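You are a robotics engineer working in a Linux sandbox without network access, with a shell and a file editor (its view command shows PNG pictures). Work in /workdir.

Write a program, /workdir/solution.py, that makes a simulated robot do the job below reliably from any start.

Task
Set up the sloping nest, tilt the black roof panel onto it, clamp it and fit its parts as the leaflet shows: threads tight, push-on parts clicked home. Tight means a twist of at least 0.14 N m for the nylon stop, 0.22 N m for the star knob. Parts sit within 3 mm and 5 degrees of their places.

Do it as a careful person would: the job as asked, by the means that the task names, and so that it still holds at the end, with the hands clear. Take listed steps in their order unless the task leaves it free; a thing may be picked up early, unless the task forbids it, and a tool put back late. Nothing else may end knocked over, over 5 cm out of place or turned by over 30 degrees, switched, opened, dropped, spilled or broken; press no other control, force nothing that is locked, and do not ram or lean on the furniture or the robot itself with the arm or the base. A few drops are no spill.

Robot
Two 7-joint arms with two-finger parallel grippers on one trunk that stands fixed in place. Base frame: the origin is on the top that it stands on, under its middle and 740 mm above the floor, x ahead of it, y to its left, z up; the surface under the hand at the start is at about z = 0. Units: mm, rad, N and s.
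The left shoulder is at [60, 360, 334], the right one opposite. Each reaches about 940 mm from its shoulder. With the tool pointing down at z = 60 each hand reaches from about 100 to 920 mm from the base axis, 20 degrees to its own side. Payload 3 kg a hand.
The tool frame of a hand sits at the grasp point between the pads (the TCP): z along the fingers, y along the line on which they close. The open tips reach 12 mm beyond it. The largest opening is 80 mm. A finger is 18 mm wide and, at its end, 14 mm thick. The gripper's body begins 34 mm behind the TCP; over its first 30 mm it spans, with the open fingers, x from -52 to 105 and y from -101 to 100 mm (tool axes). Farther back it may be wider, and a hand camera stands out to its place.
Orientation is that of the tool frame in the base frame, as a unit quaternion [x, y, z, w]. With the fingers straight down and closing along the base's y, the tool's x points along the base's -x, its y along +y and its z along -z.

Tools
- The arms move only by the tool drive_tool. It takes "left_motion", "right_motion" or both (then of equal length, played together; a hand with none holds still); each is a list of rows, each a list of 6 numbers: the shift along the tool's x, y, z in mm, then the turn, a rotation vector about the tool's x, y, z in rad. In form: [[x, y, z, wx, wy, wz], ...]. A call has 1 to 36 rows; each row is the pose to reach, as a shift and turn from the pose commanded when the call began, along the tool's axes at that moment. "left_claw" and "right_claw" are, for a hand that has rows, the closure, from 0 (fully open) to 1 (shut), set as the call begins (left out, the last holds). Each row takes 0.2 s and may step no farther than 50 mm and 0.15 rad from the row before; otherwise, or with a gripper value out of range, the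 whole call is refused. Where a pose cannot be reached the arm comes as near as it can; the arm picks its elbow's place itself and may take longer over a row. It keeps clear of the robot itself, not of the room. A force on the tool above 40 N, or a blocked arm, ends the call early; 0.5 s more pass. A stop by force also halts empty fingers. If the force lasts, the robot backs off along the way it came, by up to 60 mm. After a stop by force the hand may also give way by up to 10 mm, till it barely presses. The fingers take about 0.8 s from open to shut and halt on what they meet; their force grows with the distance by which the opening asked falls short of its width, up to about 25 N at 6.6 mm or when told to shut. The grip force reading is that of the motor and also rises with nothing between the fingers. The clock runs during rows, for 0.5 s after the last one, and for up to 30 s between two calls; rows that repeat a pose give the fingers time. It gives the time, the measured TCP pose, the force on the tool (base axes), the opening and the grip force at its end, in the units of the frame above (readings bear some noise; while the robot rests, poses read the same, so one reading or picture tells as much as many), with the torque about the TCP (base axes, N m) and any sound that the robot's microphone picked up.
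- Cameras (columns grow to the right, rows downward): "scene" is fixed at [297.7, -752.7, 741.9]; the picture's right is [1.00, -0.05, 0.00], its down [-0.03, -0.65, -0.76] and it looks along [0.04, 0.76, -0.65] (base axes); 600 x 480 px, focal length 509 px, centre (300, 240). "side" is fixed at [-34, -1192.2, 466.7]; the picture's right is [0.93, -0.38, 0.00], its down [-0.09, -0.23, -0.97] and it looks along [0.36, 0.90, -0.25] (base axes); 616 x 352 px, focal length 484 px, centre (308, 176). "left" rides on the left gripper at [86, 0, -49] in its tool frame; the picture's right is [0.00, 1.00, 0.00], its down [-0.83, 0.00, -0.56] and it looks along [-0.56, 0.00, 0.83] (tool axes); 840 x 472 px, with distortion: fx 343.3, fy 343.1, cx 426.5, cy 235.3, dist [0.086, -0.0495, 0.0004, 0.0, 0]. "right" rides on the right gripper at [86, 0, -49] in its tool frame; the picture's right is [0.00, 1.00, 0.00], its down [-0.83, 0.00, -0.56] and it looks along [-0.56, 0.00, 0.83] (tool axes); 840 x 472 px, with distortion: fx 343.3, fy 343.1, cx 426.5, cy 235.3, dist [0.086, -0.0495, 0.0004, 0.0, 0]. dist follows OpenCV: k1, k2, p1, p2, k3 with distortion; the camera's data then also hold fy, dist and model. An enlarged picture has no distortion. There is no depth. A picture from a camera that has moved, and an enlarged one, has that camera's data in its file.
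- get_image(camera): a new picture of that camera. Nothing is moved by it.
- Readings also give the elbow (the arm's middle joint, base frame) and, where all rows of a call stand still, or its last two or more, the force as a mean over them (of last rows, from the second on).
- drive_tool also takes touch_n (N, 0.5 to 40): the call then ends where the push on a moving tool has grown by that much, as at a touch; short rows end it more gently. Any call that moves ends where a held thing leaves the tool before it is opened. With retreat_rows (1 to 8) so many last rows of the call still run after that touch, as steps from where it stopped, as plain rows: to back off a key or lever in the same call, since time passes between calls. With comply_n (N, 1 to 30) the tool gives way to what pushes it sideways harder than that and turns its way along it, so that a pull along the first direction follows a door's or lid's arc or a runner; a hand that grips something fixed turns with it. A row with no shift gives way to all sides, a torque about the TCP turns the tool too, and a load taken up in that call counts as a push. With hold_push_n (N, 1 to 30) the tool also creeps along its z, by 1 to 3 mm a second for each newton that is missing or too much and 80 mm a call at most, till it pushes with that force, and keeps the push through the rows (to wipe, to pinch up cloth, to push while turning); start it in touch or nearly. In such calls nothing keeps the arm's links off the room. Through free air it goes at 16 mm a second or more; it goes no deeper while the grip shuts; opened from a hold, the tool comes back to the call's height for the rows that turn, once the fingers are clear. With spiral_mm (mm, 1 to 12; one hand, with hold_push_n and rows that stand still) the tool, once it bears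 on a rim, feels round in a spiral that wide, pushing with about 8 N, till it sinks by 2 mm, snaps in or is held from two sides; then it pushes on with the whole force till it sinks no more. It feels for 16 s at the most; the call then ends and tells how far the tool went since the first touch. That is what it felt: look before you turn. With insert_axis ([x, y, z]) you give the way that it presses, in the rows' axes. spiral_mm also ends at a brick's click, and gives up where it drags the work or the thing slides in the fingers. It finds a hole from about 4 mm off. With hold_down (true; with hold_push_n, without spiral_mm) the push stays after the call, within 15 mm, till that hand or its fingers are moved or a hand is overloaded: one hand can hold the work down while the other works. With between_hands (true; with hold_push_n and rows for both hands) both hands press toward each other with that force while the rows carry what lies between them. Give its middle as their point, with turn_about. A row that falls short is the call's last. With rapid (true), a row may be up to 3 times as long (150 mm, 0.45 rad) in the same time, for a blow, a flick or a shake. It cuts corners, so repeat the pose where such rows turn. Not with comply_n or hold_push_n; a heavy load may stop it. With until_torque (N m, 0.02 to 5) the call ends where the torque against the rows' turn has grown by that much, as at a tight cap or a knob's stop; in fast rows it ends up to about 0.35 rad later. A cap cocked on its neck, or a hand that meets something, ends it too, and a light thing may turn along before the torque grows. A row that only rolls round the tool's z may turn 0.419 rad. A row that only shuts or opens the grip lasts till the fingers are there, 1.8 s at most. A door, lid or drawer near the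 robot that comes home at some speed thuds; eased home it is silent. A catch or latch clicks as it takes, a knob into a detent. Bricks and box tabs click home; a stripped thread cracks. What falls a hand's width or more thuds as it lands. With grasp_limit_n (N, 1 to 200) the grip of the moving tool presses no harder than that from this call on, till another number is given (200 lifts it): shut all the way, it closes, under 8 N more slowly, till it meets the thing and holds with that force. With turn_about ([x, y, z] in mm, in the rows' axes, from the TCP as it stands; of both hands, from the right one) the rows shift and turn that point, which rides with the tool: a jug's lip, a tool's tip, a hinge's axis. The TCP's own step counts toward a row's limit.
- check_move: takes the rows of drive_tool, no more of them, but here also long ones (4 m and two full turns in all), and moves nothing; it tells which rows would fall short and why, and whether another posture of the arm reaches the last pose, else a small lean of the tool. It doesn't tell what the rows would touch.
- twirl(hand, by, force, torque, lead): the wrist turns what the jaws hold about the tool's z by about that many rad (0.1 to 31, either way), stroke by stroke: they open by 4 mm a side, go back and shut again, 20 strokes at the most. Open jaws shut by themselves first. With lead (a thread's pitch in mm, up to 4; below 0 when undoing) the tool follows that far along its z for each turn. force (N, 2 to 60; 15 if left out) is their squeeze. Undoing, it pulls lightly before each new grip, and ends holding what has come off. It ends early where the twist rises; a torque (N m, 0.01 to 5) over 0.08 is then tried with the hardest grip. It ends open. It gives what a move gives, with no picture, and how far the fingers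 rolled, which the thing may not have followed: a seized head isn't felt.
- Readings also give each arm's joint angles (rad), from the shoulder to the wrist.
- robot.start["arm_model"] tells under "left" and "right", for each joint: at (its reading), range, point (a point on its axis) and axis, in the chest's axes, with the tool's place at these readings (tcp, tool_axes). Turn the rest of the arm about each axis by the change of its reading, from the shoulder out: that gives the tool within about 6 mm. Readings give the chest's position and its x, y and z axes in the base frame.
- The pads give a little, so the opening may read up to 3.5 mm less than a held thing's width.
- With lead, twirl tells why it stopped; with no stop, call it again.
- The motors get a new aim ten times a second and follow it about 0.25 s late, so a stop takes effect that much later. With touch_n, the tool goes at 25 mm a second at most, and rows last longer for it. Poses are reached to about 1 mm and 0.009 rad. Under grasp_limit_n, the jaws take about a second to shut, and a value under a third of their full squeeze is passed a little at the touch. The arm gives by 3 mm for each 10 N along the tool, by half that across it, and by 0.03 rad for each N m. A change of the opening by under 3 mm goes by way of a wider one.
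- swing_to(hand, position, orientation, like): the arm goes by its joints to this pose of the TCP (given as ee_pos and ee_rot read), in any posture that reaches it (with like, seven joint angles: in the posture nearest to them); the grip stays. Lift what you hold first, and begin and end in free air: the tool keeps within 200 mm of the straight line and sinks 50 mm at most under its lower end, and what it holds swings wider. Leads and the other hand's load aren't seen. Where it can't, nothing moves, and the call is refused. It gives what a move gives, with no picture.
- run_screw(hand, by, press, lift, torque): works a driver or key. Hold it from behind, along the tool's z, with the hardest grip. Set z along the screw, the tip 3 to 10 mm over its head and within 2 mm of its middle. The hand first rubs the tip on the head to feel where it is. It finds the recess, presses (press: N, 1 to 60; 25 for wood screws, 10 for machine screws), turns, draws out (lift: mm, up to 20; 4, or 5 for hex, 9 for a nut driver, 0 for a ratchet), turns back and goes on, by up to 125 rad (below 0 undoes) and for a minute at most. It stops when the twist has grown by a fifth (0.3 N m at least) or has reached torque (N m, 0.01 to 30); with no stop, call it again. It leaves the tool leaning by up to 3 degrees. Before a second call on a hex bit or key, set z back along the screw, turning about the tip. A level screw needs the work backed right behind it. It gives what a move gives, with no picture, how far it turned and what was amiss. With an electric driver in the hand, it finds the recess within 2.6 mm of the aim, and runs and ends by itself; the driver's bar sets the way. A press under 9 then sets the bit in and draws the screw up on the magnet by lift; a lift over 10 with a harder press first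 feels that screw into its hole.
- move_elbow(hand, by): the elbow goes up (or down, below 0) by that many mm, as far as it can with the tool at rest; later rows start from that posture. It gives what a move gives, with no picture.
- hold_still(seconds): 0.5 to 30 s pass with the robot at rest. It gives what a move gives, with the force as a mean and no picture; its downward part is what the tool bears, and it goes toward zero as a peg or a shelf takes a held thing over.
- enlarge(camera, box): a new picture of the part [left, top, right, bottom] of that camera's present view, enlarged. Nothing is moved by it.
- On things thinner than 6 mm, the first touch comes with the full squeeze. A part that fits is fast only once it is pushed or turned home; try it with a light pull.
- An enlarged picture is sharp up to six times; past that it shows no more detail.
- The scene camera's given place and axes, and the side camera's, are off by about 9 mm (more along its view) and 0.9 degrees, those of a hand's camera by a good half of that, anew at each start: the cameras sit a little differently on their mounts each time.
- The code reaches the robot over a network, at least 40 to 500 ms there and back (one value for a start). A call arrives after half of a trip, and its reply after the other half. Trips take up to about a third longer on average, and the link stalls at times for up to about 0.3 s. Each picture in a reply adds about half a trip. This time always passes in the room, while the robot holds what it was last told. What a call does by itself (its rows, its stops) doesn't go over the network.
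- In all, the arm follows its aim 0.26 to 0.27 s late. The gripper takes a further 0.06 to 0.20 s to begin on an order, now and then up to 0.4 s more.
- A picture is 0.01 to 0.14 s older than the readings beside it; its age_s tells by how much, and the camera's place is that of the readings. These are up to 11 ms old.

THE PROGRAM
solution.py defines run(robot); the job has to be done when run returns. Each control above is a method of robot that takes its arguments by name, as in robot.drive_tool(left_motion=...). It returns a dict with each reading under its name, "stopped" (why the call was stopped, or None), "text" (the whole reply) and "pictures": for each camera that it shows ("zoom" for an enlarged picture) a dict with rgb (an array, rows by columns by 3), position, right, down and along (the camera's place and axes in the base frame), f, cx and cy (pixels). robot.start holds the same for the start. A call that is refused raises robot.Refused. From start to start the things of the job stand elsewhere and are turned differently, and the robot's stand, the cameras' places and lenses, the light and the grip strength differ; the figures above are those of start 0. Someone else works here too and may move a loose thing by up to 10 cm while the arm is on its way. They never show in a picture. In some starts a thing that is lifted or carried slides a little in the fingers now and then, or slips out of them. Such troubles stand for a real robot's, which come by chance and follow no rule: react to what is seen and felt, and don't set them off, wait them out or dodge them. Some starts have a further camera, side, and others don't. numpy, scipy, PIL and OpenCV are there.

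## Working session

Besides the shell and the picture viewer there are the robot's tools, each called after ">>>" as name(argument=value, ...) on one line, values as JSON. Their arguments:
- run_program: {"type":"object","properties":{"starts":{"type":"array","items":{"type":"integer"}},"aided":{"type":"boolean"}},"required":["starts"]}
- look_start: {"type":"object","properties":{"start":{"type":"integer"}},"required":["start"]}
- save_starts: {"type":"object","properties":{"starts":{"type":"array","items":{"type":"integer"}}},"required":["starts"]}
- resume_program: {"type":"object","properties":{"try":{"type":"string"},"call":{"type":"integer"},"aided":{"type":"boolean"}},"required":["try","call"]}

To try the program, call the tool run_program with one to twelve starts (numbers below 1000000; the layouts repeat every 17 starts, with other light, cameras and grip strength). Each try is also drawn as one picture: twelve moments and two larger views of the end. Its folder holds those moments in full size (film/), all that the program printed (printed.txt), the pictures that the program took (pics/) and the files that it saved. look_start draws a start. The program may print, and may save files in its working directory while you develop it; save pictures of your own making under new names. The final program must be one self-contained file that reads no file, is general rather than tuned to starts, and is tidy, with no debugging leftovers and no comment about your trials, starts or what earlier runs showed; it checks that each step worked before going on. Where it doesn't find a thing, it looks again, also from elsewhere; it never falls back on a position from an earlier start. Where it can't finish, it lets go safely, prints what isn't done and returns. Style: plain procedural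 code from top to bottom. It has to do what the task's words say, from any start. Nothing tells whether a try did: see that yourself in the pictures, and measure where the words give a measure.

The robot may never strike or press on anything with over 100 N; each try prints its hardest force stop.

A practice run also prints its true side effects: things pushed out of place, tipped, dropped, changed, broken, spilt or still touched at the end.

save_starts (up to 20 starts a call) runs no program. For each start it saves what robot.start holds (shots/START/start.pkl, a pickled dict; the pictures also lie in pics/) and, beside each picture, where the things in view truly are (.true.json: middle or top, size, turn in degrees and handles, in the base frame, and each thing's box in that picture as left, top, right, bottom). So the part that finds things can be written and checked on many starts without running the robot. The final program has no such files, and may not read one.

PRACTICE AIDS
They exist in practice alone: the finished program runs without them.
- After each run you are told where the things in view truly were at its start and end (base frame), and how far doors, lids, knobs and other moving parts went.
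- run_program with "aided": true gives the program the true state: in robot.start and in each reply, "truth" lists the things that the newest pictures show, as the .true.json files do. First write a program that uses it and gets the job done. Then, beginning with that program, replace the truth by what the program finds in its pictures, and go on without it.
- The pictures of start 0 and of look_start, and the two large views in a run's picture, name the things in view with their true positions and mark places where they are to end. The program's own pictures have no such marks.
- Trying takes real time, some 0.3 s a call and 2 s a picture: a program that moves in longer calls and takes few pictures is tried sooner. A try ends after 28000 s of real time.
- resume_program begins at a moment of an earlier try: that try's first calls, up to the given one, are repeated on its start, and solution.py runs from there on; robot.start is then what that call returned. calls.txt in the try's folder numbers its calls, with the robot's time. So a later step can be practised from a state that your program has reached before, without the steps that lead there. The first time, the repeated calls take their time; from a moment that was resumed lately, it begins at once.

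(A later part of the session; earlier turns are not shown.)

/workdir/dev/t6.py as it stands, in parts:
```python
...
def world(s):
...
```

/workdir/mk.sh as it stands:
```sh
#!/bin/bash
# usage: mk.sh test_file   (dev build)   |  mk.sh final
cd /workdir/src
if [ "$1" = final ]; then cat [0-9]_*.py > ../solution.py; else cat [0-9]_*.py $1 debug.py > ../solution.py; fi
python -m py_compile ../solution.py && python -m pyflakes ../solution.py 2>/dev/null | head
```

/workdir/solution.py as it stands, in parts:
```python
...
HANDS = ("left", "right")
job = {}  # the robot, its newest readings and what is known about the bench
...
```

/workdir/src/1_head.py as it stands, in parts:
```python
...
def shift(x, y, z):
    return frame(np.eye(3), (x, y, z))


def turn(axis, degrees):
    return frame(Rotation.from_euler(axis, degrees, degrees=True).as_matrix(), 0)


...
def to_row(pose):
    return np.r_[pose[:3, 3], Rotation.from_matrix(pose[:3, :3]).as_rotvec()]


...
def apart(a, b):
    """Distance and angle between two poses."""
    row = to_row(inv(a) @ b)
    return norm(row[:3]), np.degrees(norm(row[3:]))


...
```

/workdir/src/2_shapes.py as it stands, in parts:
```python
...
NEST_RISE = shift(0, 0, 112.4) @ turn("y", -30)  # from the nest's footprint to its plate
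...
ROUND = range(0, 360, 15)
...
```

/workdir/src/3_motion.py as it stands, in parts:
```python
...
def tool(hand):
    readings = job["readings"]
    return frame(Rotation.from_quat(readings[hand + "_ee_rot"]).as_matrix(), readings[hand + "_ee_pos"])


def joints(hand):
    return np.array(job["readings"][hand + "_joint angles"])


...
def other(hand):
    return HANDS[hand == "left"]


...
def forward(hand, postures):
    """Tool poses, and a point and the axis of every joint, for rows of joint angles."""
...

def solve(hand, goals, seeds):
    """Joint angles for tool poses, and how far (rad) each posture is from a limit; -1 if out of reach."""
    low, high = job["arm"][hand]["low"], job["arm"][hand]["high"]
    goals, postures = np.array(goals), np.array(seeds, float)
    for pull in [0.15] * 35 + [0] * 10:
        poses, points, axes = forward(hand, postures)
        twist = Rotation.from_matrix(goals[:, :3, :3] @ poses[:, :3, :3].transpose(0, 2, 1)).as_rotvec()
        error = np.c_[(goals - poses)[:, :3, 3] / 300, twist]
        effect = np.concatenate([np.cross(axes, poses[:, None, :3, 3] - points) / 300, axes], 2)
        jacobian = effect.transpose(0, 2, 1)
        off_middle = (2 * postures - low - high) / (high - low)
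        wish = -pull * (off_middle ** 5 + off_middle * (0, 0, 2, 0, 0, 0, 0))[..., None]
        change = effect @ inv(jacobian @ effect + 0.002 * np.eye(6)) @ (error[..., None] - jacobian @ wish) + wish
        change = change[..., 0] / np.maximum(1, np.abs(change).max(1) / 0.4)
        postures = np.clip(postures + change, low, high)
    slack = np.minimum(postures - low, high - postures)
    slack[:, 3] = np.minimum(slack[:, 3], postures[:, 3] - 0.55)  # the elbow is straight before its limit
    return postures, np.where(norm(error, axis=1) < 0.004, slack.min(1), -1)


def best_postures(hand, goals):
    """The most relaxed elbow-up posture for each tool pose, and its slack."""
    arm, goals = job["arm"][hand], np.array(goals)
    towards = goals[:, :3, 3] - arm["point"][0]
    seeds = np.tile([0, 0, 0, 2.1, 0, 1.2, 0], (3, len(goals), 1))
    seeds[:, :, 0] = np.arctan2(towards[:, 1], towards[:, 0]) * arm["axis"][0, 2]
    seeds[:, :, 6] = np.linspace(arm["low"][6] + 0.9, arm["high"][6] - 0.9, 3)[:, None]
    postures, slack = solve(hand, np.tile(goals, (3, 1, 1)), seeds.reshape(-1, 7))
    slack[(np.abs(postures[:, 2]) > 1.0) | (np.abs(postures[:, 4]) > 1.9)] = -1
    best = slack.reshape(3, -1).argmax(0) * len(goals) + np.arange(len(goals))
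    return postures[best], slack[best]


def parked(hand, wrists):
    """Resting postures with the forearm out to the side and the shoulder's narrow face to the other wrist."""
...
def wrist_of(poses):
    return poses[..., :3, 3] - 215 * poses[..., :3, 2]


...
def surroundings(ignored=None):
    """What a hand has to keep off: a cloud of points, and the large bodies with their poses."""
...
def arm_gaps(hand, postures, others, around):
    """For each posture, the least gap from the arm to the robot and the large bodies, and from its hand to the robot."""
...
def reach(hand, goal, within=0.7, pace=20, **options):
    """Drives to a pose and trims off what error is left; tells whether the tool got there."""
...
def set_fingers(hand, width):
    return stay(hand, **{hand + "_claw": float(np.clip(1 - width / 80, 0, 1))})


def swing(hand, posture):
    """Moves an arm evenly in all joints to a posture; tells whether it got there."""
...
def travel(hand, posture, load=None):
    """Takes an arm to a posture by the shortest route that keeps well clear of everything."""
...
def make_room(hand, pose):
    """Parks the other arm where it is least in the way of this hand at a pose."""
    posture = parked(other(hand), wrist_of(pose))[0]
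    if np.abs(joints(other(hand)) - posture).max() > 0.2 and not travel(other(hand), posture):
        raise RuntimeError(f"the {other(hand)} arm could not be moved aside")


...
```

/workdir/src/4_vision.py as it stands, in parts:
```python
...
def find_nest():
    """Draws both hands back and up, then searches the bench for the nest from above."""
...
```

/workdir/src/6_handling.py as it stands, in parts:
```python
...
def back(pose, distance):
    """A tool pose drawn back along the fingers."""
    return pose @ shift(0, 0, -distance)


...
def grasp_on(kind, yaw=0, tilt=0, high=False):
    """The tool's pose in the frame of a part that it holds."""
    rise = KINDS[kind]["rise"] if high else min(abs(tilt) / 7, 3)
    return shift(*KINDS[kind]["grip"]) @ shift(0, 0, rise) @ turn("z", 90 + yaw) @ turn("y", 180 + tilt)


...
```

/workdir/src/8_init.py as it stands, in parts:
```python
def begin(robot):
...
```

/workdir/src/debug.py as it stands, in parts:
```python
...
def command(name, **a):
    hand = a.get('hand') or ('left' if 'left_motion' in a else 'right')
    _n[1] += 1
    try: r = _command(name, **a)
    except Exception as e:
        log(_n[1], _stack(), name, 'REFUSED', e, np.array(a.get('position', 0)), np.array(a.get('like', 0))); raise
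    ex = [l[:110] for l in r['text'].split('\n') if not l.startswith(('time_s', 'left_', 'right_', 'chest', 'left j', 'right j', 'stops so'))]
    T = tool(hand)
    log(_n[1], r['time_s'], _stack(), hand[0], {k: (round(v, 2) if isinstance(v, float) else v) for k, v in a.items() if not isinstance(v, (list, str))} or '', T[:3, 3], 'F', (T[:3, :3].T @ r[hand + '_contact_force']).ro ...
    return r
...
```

```bash
cd /workdir && tail -4 runs/010_start5/calls.txt | cut -c1-150; tail -2 runs/010_start5/log.txt | cut -c1-100; sed -i "s/'right j', 'stops so'/'right j', 'stops so', 'head pan'/" src/debug.py; cat > src/t_x.py <<'EOF'
TRACE=[]
def run(robot):
    begin(robot); find_nest(); job['nest']=shift(380,200,0)@NEST_RISE; job['panel']=shift(345,555,35)@turn('z',90)
    h='right'
    for kind,place in (('nylon stop',shift(-117.7,70,5.8)),('star knob',shift(0,176,49.1))):
        place=job['nest']@place
        goals=np.array([place@grasp_on(kind,y) for y in ROUND])
        q,sl=best_postures(h,goals); room=arm_gaps(h,q,parked('left',wrist_of(goals)),surroundings())
        print(kind,room.round(),sl.round(1))
        i=np.argmax(sl+room/50); goal=goals[i]
        make_room(h,goal)
        pre=shift(50,-20,50)@goal
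        print(travel(h,solve(h,[pre],[q[i]])[0][0])); set_fingers(h,44)
        for g in (shift(0,0,35)@goal,goal,back(goal,20),back(goal,40),back(goal,60),back(goal,90),back(goal,120)):
            r=robot.check_move(right_motion=[to_row(inv(tool(h))@g).tolist()])
            print('CHECK',[l[:200] for l in r['text'].split('\n') if not l.startswith(('time_s', 'left_', 'right_', 'chest','head'))][:2])
            ok=reach(h,g,0.7,8)
            print(ok,apart(tool(h),g),arm_gaps(h,[joints(h)],joints('left'),surroundings()),joints(h))
            if not ok: break
        reach(h,pre,2)
EOF
./mk.sh t_x.py
```

```text
68 129.4 s swing_to
69 131.9 s swing_to
70 132.8 s drive_tool
71 132.8 s enlarge
71 132.8 look_down/look/set_fingers/stay r {'right_claw': 0.0} [ 603.  -319.3  310.6] F [ 0.1  0.4 -
72 PIC 19 look_down/look
```

>>> run_program(starts=[1], aided=true)

```text
start 1: the program ran to its end; ended at 45 s after 32 calls; force stops 0; side effects: none; picture: runs/011_start1/film.png
truly, at the start (base frame, mm): black roof panel middle [345.0, 555.0, 46.0], turned 0.0 degrees; clamp bar middle [203.0, -20.0, 7.0], turned -121.0 degrees; rail slider middle [296.0, -157.0, 18.0], turned -80.0 degrees; clamp bar middle [138.0, -40.0, 7.0], turned -99.0 degrees; rail slider middle [351.0, -264.0, 18.0], turned -94.0 degrees; rest pad middle [211.0, 398.0, 11.0], turned -74.0 degrees; rest pad middle [220.0, 305.0, 11.0], turned -91.0 degrees; rest pad middle [220.0, 224.0, 11.0], turned -84.0 degrees; rest pad middle [154.0, 152.0, 11.0], turned -89.0 degrees; nylon stop middle [217.0, 86.0, 26.0], turned -113.0 degrees; nylon stop middle [118.0, 103.0, 26.0], turned -104.0 degrees; star knob middle [269.0, -56.0, 15.0], turned -74.0 degrees; rail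 buffer middle [318.0, -24.0, 17.0], turned -95.0 degrees; drain spout middle [456.0, -17.0, 17.0], turned -93.0 degrees; star knob middle [231.0, -134.0, 15.0], turned -80.0 degrees; rail buffer middle [320.0, -119.0, 17.0], turned -65.0 degrees
truly, at the end (base frame, mm): black roof panel middle [345.0, 555.0, 46.0], turned 0.0 degrees; clamp bar middle [203.0, -20.0, 7.0], turned -121.0 degrees; rail slider middle [296.0, -157.0, 18.0], turned -80.0 degrees; clamp bar middle [138.0, -40.0, 7.0], turned -99.0 degrees; rail slider middle [351.0, -264.0, 18.0], turned -94.0 degrees; rest pad middle [211.0, 398.0, 11.0], turned -74.0 degrees; rest pad middle [220.0, 305.0, 11.0], turned -91.0 degrees; rest pad middle [220.0, 224.0, 11.0], turned -84.0 degrees; rest pad middle [154.0, 152.0, 11.0], turned -89.0 degrees; nylon stop middle [217.0, 86.0, 26.0], turned -113.0 degrees; nylon stop middle [118.0, 103.0, 26.0], turned -104.0 degrees; star knob middle [269.0, -56.0, 15.0], turned -74.0 degrees; rail buffer middle [318.0, -24.0, 17.0], turned -95.0 degrees; drain spout middle [456.0, -17.0, 17.0], turned -93.0 degrees; star knob middle [231.0, -134.0, 15.0], turned -80.0 degrees; rail buffer middle [320.0, -119.0, 17.0], turned -65.0 degrees
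nylon stop [  7.  21.  29.  29.  29.  29.  25.  13.   5.  12.  15.   8.   7.  21.  29.  22. -22.  -2.  24.  13.   5.  12.  15.   8.] [1.1 1.1 1.1 1.1 1.1 1.1 1.1 1.1 1.1 1.1 1.1 1.1 1.  0.7 0.5 0.2 0.1 0.2 0.3 0.5 0.7 0.9 1.1 1.1]
True
CHECK ['every row is in reach']
True (np.float64(0.3770309764032981), np.float64(0.2237681925268405)) [22.45] [ 1.29  0.59  0.07  1.82 -0.82  0.8  -0.92]
CHECK ['every row is in reach']
True (np.float64(0.5285709818598037), np.float64(0.5294048290650197)) [30.83] [ 1.3   0.65  0.06  1.81 -0.86  0.74 -0.88]
CHECK ['right hand would fall short: row 1 (row 1: the arm would meet the other arm; short by 7.0 mm and 0.0 rad; no clear posture reaches the last pose from here; it does with the tool turned by [0.227, -0.0']
False (np.float64(7.240980755939628), np.float64(0.2237681925268405)) [25.89] [ 1.3   0.63  0.07  1.81 -0.84  0.78 -0.88]
star knob [ -0.  -0.   0.   1.   1.   1.   1.   1.   2.   2.   3.   3.   5.   6.   8.  13. -13.  -6.  -3.  -1.  -0.   0.  -1.  -1.] [ 0.6  0.6  0.6  0.6  0.6  0.6  0.6  0.6  0.6  0.6  0.6  0.6  0.6  0.3  0.1 -1.   0.1  0.3  0.5  0.6  0.6  0.6  0.6  0.6]
True
CHECK ['right hand would fall short: row 1 (row 1: the arm would meet the other arm; short by 19.0 mm and 0.0 rad; no clear posture reaches the last pose from here; it does with the tool turned by [0.192, 0.1']
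False (np.float64(7.934723566906534), np.float64(0.20795019169973683)) [20.63] [ 0.9   0.95  0.67  1.15 -1.12  1.26 -2.73]
```

```bash
cd /workdir && cat > dev/t7.py <<'EOF'
exec(open('/workdir/dev/t6.py').read().split("#MAIN")[0])
world(1)
rng=np.random.default_rng(0)
for h in HANDS:
  for kind,place in (('nylon stop',shift(-117.7,70,5.8)),('star knob',shift(0,176,49.1))):
    arm=job['arm'][h]; n=600
    goals=np.array([job['nest']@place@grasp_on(kind,y) for y in rng.uniform(0,360,n)])
    src=open('/workdir/src/3_motion.py').read(); a=src.index('def solve'); b=src.index('def best_post')
    exec(src[a:b].replace('def solve','def solve0').replace('[0.15] * 35','[0]*60'))
    q,sl=solve0(h,goals,rng.uniform(arm['low'],arm['high'],(n,7)))
    ok=np.flatnonzero(sl>0.05); print(h,kind,len(ok))
    if not len(ok): continue
    g=arm_gaps(h,q[ok],parked(other(h),wrist_of(goals[ok])),surroundings())
    for i in np.argsort(-g)[:5]:
        P=forward(h,q[ok[i]])[1][0]; print('  ',g[i].round(),sl[ok[i]].round(2),q[ok[i]],'elbow',P[3].round(),'wrist',P[5].round())
EOF
python dev/t7.py; cat > src/t_x.py <<'EOF'
TRACE=[]
import re
def run(robot):
    begin(robot); find_nest(); job['nest']=shift(380,200,0)@NEST_RISE; job['panel']=shift(345,555,35)@turn('z',90)
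    h='right'
    for kind,place in (('nylon stop',shift(-117.7,70,5.8)),('star knob',shift(0,176,49.1))):
        place=job['nest']@place
        goal=place@grasp_on(kind,60)
        q,sl=best_postures(h,[goal])
        make_room(h,goal)
        pre=shift(110,-40,70)@goal
        print(travel(h,solve(h,[pre],q)[0][0]),joints(h)); set_fingers(h,44)
        f=parked('left',wrist_of(goal))[0]
        for d1,q2 in ((0,-0.2),(0,-0.6),(0,0),(0.4,-0.2),(-0.4,-0.2),(-0.8,-0.2),(-1.5,-0.2)):
            p=f+(d1,0,-d1,0,0,0,0); p[1]=q2; p[3]=1.7
            swing('left',p); out=[]
            for g in (goal,back(goal,30),goal@turn('z',60),goal@turn('z',-60),shift(-40,20,0)@goal):
                r=robot.check_move(right_motion=[to_row(inv(tool(h))@g).tolist()])
                m=re.search(r'short by ([\d.]+)',r['text']); out.append(float(m.group(1)) if m else 0)
            print(kind,joints('left')[:3],out)
        print([l for l in r['text'].split('\n') if 'short' in l])
EOF
./mk.sh t_x.py
```

```text
left nylon stop 0
left star knob 4
   105.0 0.08 [ 0.1  -0.41  0.13  2.96  2.47 -0.1   0.59] elbow [  9. 354. 657.] wrist [288. 308. 384.]
   92.0 0.13 [ 0.09 -0.39  0.03  2.91  2.7  -0.11 -3.04] elbow [ 16. 361. 658.] wrist [305. 331. 394.]
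   74.0 0.09 [ 0.1  -0.4   0.1   2.94  2.52 -0.1  -3.04] elbow [ 11. 356. 657.] wrist [292. 313. 386.]
   65.0 0.09 [-0.01 -0.38 -0.26  2.9  -2.77 -0.11 -1.81] elbow [ 15. 381. 657.] wrist [301. 428. 391.]
right nylon stop 153
   29.0 0.77 [ 0.59  0.96  0.95  1.76 -1.47  1.22 -0.8 ] elbow [ 260. -145.  477.] wrist [197. 198. 296.]
   29.0 1.05 [ 1.13  0.67  0.26  1.79 -0.99  0.83  0.06] elbow [ 153. -117.  531.] wrist [189. 193. 292.]
   29.0 1.04 [ 1.04  0.69  0.35  1.78 -1.05  0.87 -0.5 ] elbow [ 166. -120.  528.] wrist [191. 194. 293.]
   29.0 1.01 [ 0.96  0.72  0.46  1.78 -1.12  0.92 -0.58] elbow [ 182. -123.  524.] wrist [192. 195. 294.]
   29.0 0.07 [ 0.35  1.66  1.54  1.79 -2.11  1.83 -0.67] elbow [ 327. -175.  304.] wrist [190. 193. 292.]
right star knob 168
   18.0 0.45 [-2.41 -1.21 -2.03  1.13 -1.56  1.44 -1.53] elbow [241. -99. 412.] wrist [257. 290. 366.]
   18.0 0.5 [ 0.72  1.23  1.14  1.13 -1.59  1.46 -2.49] elbow [ 243. -100.  408.] wrist [257. 290. 366.]
   18.0 0.44 [-2.43 -1.24 -1.98  1.13 -1.6   1.47  0.39] elbow [ 244. -100.  406.] wrist [257. 290. 366.]
   18.0 0.53 [ 0.74  1.19  1.08  1.13 -1.53  1.43 -2.01] elbow [239. -99. 415.] wrist [257. 290. 366.]
   18.0 0.49 [ 0.71  1.24  1.17  1.13 -1.61  1.48  0.23] elbow [ 245. -100.  405.] wrist [257. 290. 366.]
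```

>>> run_program(starts=[1], aided=true)

```text
start 1: the program ran to its end; ended at 55 s after 98 calls; force stops 0; side effects: none; picture: runs/012_start1/film.png
truly, at the start (base frame, mm): black roof panel middle [345.0, 555.0, 46.0], turned 0.0 degrees; clamp bar middle [203.0, -20.0, 7.0], turned -121.0 degrees; rail slider middle [296.0, -157.0, 18.0], turned -80.0 degrees; clamp bar middle [138.0, -40.0, 7.0], turned -99.0 degrees; rail slider middle [351.0, -264.0, 18.0], turned -94.0 degrees; rest pad middle [211.0, 398.0, 11.0], turned -74.0 degrees; rest pad middle [220.0, 305.0, 11.0], turned -91.0 degrees; rest pad middle [220.0, 224.0, 11.0], turned -84.0 degrees; rest pad middle [154.0, 152.0, 11.0], turned -89.0 degrees; nylon stop middle [217.0, 86.0, 26.0], turned -113.0 degrees; nylon stop middle [118.0, 103.0, 26.0], turned -104.0 degrees; star knob middle [269.0, -56.0, 15.0], turned -74.0 degrees; rail buffer middle [318.0, -24.0, 17.0], turned -95.0 degrees; drain spout middle [456.0, -17.0, 17.0], turned -93.0 degrees; star knob middle [231.0, -134.0, 15.0], turned -80.0 degrees; rail buffer middle [320.0, -119.0, 17.0], turned -65.0 degrees
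truly, at the end (base frame, mm): black roof panel middle [345.0, 555.0, 46.0], turned 0.0 degrees; clamp bar middle [203.0, -20.0, 7.0], turned -121.0 degrees; rail slider middle [296.0, -157.0, 18.0], turned -80.0 degrees; clamp bar middle [138.0, -40.0, 7.0], turned -99.0 degrees; rail slider middle [351.0, -264.0, 18.0], turned -94.0 degrees; rest pad middle [211.0, 398.0, 11.0], turned -74.0 degrees; rest pad middle [220.0, 305.0, 11.0], turned -91.0 degrees; rest pad middle [220.0, 224.0, 11.0], turned -84.0 degrees; rest pad middle [154.0, 152.0, 11.0], turned -89.0 degrees; nylon stop middle [217.0, 86.0, 26.0], turned -113.0 degrees; nylon stop middle [118.0, 103.0, 26.0], turned -104.0 degrees; star knob middle [269.0, -56.0, 15.0], turned -74.0 degrees; rail buffer middle [318.0, -24.0, 17.0], turned -95.0 degrees; drain spout middle [456.0, -17.0, 17.0], turned -93.0 degrees; star knob middle [231.0, -134.0, 15.0], turned -80.0 degrees; rail buffer middle [320.0, -119.0, 17.0], turned -65.0 degrees
True [ 1.14  0.5   0.02  1.88 -0.81  0.71 -0.84]
nylon stop [ 0.74 -0.23 -1.97] [0, 11.0, 4.0, 9.0, 46.0]
nylon stop [ 0.81 -0.58 -2.06] [0, 6.0, 4.0, 9.0, 43.0]
nylon stop [ 0.71  0.   -1.96] [0, 16.0, 4.0, 10.0, 51.0]
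nylon stop [ 1.09 -0.22 -2.33] [0, 14.0, 4.0, 9.0, 56.0]
nylon stop [ 0.4  -0.22 -1.64] [7.0, 30.0, 9.0, 9.0, 63.0]
nylon stop [ 0.01 -0.2  -1.25] [48.0, 61.0, 49.0, 49.0, 95.0]
nylon stop [-0.7  -0.2  -0.55] [98.0, 102.0, 97.0, 97.0, 140.0]
['right hand would fall short: row 1 (row 1: the arm would meet the other arm; short by 140.0 mm and 0.0 rad; no clear posture reaches the last pose from here; it does with the tool turned by [0.227, 0.454, 0.14] rad about the base axes)']
True [ 1.12  0.8   0.04  1.18 -0.6   1.02 -1.19]
star knob [-0.09 -0.2  -1.16] [0, 23.0, 0, 0, 55.0]
star knob [-0.1  -0.6  -1.16] [0, 11.0, 0, 0, 44.0]
star knob [-0.12  0.   -1.13] [11.0, 46.0, 13.0, 12.0, 66.0]
star knob [ 0.3  -0.2  -1.55] [0, 0, 0, 0, 22.0]
star knob [-0.49 -0.2  -0.76] [45.0, 58.0, 46.0, 46.0, 110.0]
star knob [-0.86 -0.2  -0.38] [68.0, 81.0, 72.0, 72.0, 121.0]
star knob [-1.63 -0.2   0.37] [45.0, 58.0, 46.0, 46.0, 99.0]
['right hand would fall short: row 1 (row 1: the arm would meet the other arm; short by 99.0 mm and 0.0 rad; no clear posture reaches the last pose from here; it does with the tool turned by [0.227, 0.454, 0.14] rad about the base axes)']
```

```bash
cd /workdir && ls src dev runs && cat mk.sh && cat src/1_head.py src/2_shapes.py
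```

```text
dev:
dims.py
dims2.py
dims3.py
exp.py
he.py
job1.pkl
job11.pkl
job14.pkl
job2.pkl
job3.pkl
job5.pkl
job7.pkl
job8.pkl
kin.py
lib0.py
mont.py
off.py
panfit.py
sfm.pkl
sfm.py
t1.py
t2.py
t3.py
t4.py
t5.py
t6.py
t7.py
tri.py
vis.py

runs:
002_start0
003_start0
004_start0
005_start0
006_start0
007_start0
007_start1
007_start21
007_start3
008_start0
009_start0
010_start1
010_start11
010_start14
010_start2
010_start3
010_start5
010_start7
010_start8
011_start1
012_start1

src:
1_head.py
2_shapes.py
3_motion.py
4_vision.py
5_parts.py
6_handling.py
8_init.py
debug.py
t_all.py
t_survey.py
t_x.py
#!/bin/bash
# usage: mk.sh test_file   (dev build)   |  mk.sh final
cd /workdir/src
if [ "$1" = final ]; then cat [0-9]_*.py > ../solution.py; else cat [0-9]_*.py $1 debug.py > ../solution.py; fi
python -m py_compile ../solution.py && python -m pyflakes ../solution.py 2>/dev/null | head
"""Builds the sunroof module in the order of its leaflet.

Everything is located by fitting its known shape to the edges in the hand cameras' pictures.
Poses are 4 x 4 matrices in the base frame; lengths are in mm and angles in degrees unless noted.
"""
from itertools import product

import cv2
import numpy as np
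from numpy.linalg import inv, norm
from scipy.optimize import least_squares
from scipy.spatial.transform import Rotation

HANDS = ("left", "right")
job = {}  # the robot, its newest readings and what is known about the bench


# ---------------------------------------------------------------- poses

def unit(v):
    return v / np.maximum(norm(v, axis=-1, keepdims=True), 1e-9)


def frame(axes, origin):
    pose = np.eye(4)
    pose[:3, :3], pose[:3, 3] = axes, origin
    return pose


def shift(x, y, z):
    return frame(np.eye(3), (x, y, z))


def turn(axis, degrees):
    return frame(Rotation.from_euler(axis, degrees, degrees=True).as_matrix(), 0)


def from_row(row):
    """The pose for a shift and a rotation vector (rad)."""
    return frame(Rotation.from_rotvec(row[3:]).as_matrix(), row[:3])


def to_row(pose):
    return np.r_[pose[:3, 3], Rotation.from_matrix(pose[:3, :3]).as_rotvec()]


def moved(pose, points):
    return np.asarray(points, float) @ pose[:3, :3].T + pose[:3, 3]


def apart(a, b):
    """Distance and angle between two poses."""
    row = to_row(inv(a) @ b)
    return norm(row[:3]), np.degrees(norm(row[3:]))


def lean(a, b):
    """Angle between the z axes of two poses."""
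    return np.degrees(np.arccos(np.clip(a[:3, 2] @ b[:3, 2], -1, 1)))


DOWN = turn("y", 180)


# ---------------------------------------------------------------- shapes

def solid(rings, spacing=3.0, foot=True, weight=1.0):
    """A convex body through stacked anticlockwise rings: samples on its edges, and its faces."""
    rings = np.array(rings, float)
    onward = np.roll(rings, -1, 1)
    walls = unit(np.cross(onward[:-1] - rings[:-1], rings[1:] - rings[:-1]))
    lid = np.tile(unit(rings[-1].mean(0) - rings[0].mean(0)), (1, rings.shape[1], 1))
    faces = np.concatenate([-lid, walls, lid])
    first = 0 if foot else 1
    tails = np.concatenate([rings[first:], rings[:-1]]).reshape(-1, 3)
    edges = np.concatenate([onward[first:], rings[1:]]).reshape(-1, 3) - tails
    face_a = np.concatenate([faces[first:-1], walls]).reshape(-1, 3)
    face_b = np.concatenate([faces[first + 1:], np.roll(walls, 1, 1)]).reshape(-1, 3)
    length = norm(edges, axis=1)
    count = np.ceil(length / spacing).astype(int)
    i = np.repeat(np.arange(len(tails)), count)
    share = np.concatenate([(np.arange(n) + 0.5) / n for n in count])[:, None]
    normals = np.concatenate([walls.reshape(-1, 3), -lid[0, :1], lid[0, :1]])
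    anchors = np.concatenate([rings[:-1].reshape(-1, 3), rings[0, :1], rings[-1, :1]])
    return dict(point=tails[i] + share * edges[i], way=unit(edges)[i], face_a=face_a[i], face_b=face_b[i],
                weight=weight * (length / count / spacing)[i], corners=rings.reshape(-1, 3),
                normals=normals, offsets=(normals * anchors).sum(1))


def block(x0, x1, y0, y1, z0, z1, **options):
    (x0, x1), (y0, y1) = sorted((x0, x1)), sorted((y0, y1))
    return solid([[(x0, y0, z), (x1, y0, z), (x1, y1, z), (x0, y1, z)] for z in (z0, z1)], **options)


def lathe(profile, x=0, y=0, sides=24, lobes=0.0, pose=np.eye(4), **options):
    """A turned body from (radius, height) pairs; lobes makes it a six-pointed star."""
    a = np.arange(sides) * 2 * np.pi / sides
    wave = lobes * np.cos(6 * a)
    return solid([moved(pose, np.c_[x + (r + wave) * np.cos(a), y + (r + wave) * np.sin(a), np.full(sides, z)])
                  for r, z in profile], **options)


def circle(radius, z, x=0, y=0):
    """The rim of a hole or inlay, in an upper face or, at z = 0, in the underside."""
    return lathe([(radius, z), (radius, z + 0.1)], x, y, foot=False, pose=np.eye(4) if z else DOWN)


def pin(x, y, radius, z0, z1):
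    return lathe([(radius, z0), (radius, z1 - 1.2), (radius - 1, z1)], x, y, 12, foot=False, weight=0.4)


def shape(*solids):
    whole = {key: np.concatenate([s[key] for s in solids]) for key in ("point", "way", "face_a", "face_b", "weight")}
    whole["sharp"] = (whole["face_a"] * whole["face_b"]).sum(1) < 0.8
    whole["cloud"] = whole["point"][np.unique(np.round(whole["point"] / 4), axis=0, return_index=True)[1]]
    whole["middle"] = (whole["point"].min(0) + whole["point"].max(0)) / 2
    whole["inner"] = 0.7 * whole["cloud"] + 0.3 * whole["middle"]
    whole["solids"] = solids
    return whole


def outside(body, points):
    """How far points are outside a convex body; below 0 inside it."""
    return (points @ body["normals"].T - body["offsets"]).max(1)


def nest_shape():
    """x runs up the slope, y to the left and z off the plate, from midway between the pad pins."""
    solids = [block(-133.8, 124.6, -204, 204, -10, 0, spacing=8, foot=False),
              block(-128.2, -111.8, -42.7, 42.7, 0, 0.3, foot=False)]
    for s in (-1, 1):
        for x in (-60, 60):
            solids += [lathe([(11.8, 0), (11.8, 5.3)], x, s * 110, 6, foot=False), pin(x, s * 110, 4, 5.3, 16)]
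        solids += [lathe([(12, 0), (12, 5.2)], -117.7, s * 70), pin(-117.7, s * 70, 4, 5.2, 15.5),
                   block(-13.7, 13.7, s * 162, s * 202.6, 0, 35.1),
                   pin(0, s * 176, 4, 35.1, 60.1), pin(0, s * 194, 2.5, 35.1, 43.7)]
    return shape(*solids)


def panel_shape():
    """Axes as the panel lies on the nest, from the middle of its underside."""
    solids = [block(-105, 105, -160, 160, 0, 4, spacing=8, weight=0),
              block(-89.4, -74.7, -30.4, 30.4, 4, 4.4, foot=False), block(-52, -14, -30, 30, 4, 6, foot=False),
              block(22, 72, -56, 58, 4, 6, foot=False), pin(47, 36, 5, 6, 16.6), pin(47, 16, 2.5, 6, 13.4)]
    for s in (-1, 1):
        solids += [block(-105, 105, s * 152.3, s * 160, 0, 6, spacing=8),
                   block(s * 97.3, s * 105, -152.3, 152.3, 0, 6, spacing=8),
                   block(-90, 90, s * 98.2, s * 100.2, 4, 21, spacing=6, foot=False, weight=0.5),
                   block(-90, 90, s * 119.8, s * 121.8, 4, 21, spacing=6, foot=False, weight=0.5),
                   block(-19, 72, s * 91, s * 95, 4, 9, weight=0),
                   lathe([(9, 4), (9, 6)], -72, s * 66, foot=False),
                   pin(-72, s * 66, 4, 6, 16), pin(-74, s * 110, 3, 6, 16), pin(-33, s * 17, 3, 6, 15)]
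    return shape(*solids)


NEST = nest_shape()
NEST_RISE = shift(0, 0, 112.4) @ turn("y", -30)  # from the nest's footprint to its plate
PANEL = panel_shape()
BEARER_HEIGHT = 35

# From the nest's footprint: the bench, the wall behind it, the leaflet on its stand and the nest's foot.
BENCH = block(-2000, 2000, -2000, 2000, -500, 0, spacing=4000)
WALL = block(390, 900, -2000, 2000, 0, 2000, spacing=4000)
LEAFLET = solid([[(x, y, z) for x, z in ((165, 0), (165, 112), (345, 395), (600, 395), (600, 0))]
                 for y in (-235, 235)], spacing=12)
NEST_FOOT = shape(block(-108, 122, -190, 190, 0, 12, spacing=6), block(90, 100, -165, 165, 0, 150, spacing=6))

# The feet of the robot's two arms and the post between them.
TRUNK = ([block(-95, 85, y - 95, y + 95, 0, 25, spacing=20) for y in (-360, 360)]
         + [lathe([(72, 0), (58, 400)], 60, y, 12, spacing=20) for y in (-360, 360)]
         + [lathe([(48, 0), (48, 700)], sides=12, spacing=20)])

# Tool frame: the gripper's body, wrist, counterweight, camera and camera boom as x, y and z ranges.
HAND_BODY = [(-20, 20, -102, 102, -108, -34), (-44, 44, -90, 90, -150, -100), (-52, -20, -18, 18, -92, -54),
             (66, 105, -17, 17, -94, -56), (20, 70, -8, 8, -104, -74)]

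ROUND = range(0, 360, 15)
BENCH_COLOUR = (-52, 25, 0.08, 0.3, 0)

# A part's origin is where its underside meets its place; the fingers close along its x.
#   colour: hue and its spread, least and most saturation (against the nest's grey), least lightness
#   width, grip, rise: how wide it is where the fingers hold it, where that is, and how much higher it may be
#   alike: the turns about z that leave it the same
#   entry: how far above its place it first meets anything
KINDS = {
    "rest pad": dict(
        shape=shape(lathe([(14, 0), (14, 20), (12.2, 22)]), circle(4.6, 0)),
        colour=(-26, 11, 0.35, 3, 0), width=28, grip=(0, 0, 16), rise=8, alike=ROUND, entry=11, fastening="snap"),
    "nylon stop": dict(
        shape=shape(lathe([(12, 0), (12, 48.8), (9.2, 52)]), circle(4.6, 0)),
        colour=(-55, 70, 0.02, 0.24, 0.85), width=24, grip=(0, 0, 38), rise=13, alike=ROUND, entry=11, fastening="thread",
        torque=0.2),
    "clamp bar": dict(
        shape=shape(block(-11, 11, -20, 26, 0, 14), block(-11, 11, -28, -20, 0, 14), circle(4.8, 14),
                    circle(3.3, 14, y=18), circle(5.4, 0), circle(3.9, 0, y=18)),
        colour=(-84, 14, 0.3, 3, 0), width=22, grip=(0, 0, 15), rise=4, alike=(0,), entry=26, fastening=None),
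    "star knob": dict(
        shape=shape(lathe([(9.2, 0), (9.2, 17)]), circle(6, 29.2), circle(4.6, 0),
                    lathe([(15.9, 17), (15.9, 27.6), (14.4, 29.1)], sides=48, lobes=-1.5)),
        colour=(-3, 12, 0.3, 3, 0), width=31.5, grip=(0, 0, 25), rise=6, alike=range(0, 360, 60), entry=12, fastening="thread",
        torque=0.3),
    "rail buffer": dict(
        shape=shape(lathe([(8, 0), (8, 32), (6, 34)]), circle(3.6, 0)),
        colour=(-144, 25, 0.3, 3, 0), width=16, grip=(0, 0, 30), rise=6, alike=ROUND, entry=16, fastening="snap"),
    "rail slider": dict(
        shape=shape(block(-8, 8, -22, 22, 0, 14.2), block(-6, 6, -11.6, 11.6, 14.2, 36, foot=False)),
        colour=(-55, 70, 0.02, 0.24, 0.85), width=12, grip=(0, 0, 31), rise=7, alike=(0, 180), entry=16, fastening=None),
    "drain spout": dict(
        shape=shape(lathe([(9.5, 0), (9.5, 16)]), lathe([(6.2, 16), (6.2, 21)]), lathe([(7.5, 21), (6.1, 27)]),
                    lathe([(7.5, 27), (5.9, 34)]), circle(4.2, 34), circle(4.6, 0)),
        colour=(125, 35, 0.15, 3, 0), width=19, grip=(0, 0, 15.5), rise=5, alike=ROUND, entry=11, fastening="snap"),
    "motor": dict(
        shape=shape(block(-22, 22, -28, 20, 0, 27.8), lathe([(15.3, 27.8), (15.3, 32.2)]),
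                    lathe([(16, 28), (16, 82), (14, 84)], pose=shift(0, 0, 16) @ turn("x", 90), foot=False),
                    lathe([(6, 84), (6, 88)], pose=shift(0, 0, 16) @ turn("x", 90), foot=False),
                    circle(5.6, 0), circle(3.4, 0, y=-20)),
        colour=(0, 180, 0, 0.13, 0), width=44, grip=(0, -16, 17), rise=10, alike=(0,), entry=12, fastening="snap"),
    "control box": dict(
        shape=shape(block(-17, 17, -28, 28, 0, 22), circle(3.6, 0, y=-17), circle(3.6, 0, y=17),
                    *[block(-13, 13, y - 1, y + 1, 22, 22.6, foot=False, weight=0.3) for y in range(-21, 22, 6)]),
        colour=(-58, 35, 0.08, 0.35, 0), width=34, grip=(0, 0, 16), rise=8, alike=(0, 180), entry=10, fastening="snap"),
}

# The leaflet's steps on the nest and on the panel: each part with its place there.
NEST_STEPS = ([("rest pad", shift(x, y, 5.8)) for x in (60, -60) for y in (110, -110)]
              + [("nylon stop", shift(-117.7, y, 5.8)) for y in (70, -70)])
CLAMP_STEPS = ([("clamp bar", turn("z", side) @ shift(0, 176, 35.1)) for side in (0, 180)]
               + [("star knob", shift(0, y, 49.1)) for y in (176, -176)])
PANEL_STEPS = ([("rail buffer", shift(-74, y, 6)) for y in (110, -110)]
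               + [("rail slider", shift(-43.4, y, 6) @ turn("z", 90)) for y in (110, -110)]
               + [("drain spout", shift(-72, y, 6)) for y in (66, -66)]
               + [("motor", shift(47, 36, 6)), ("control box", shift(-33, 0, 6))])
```

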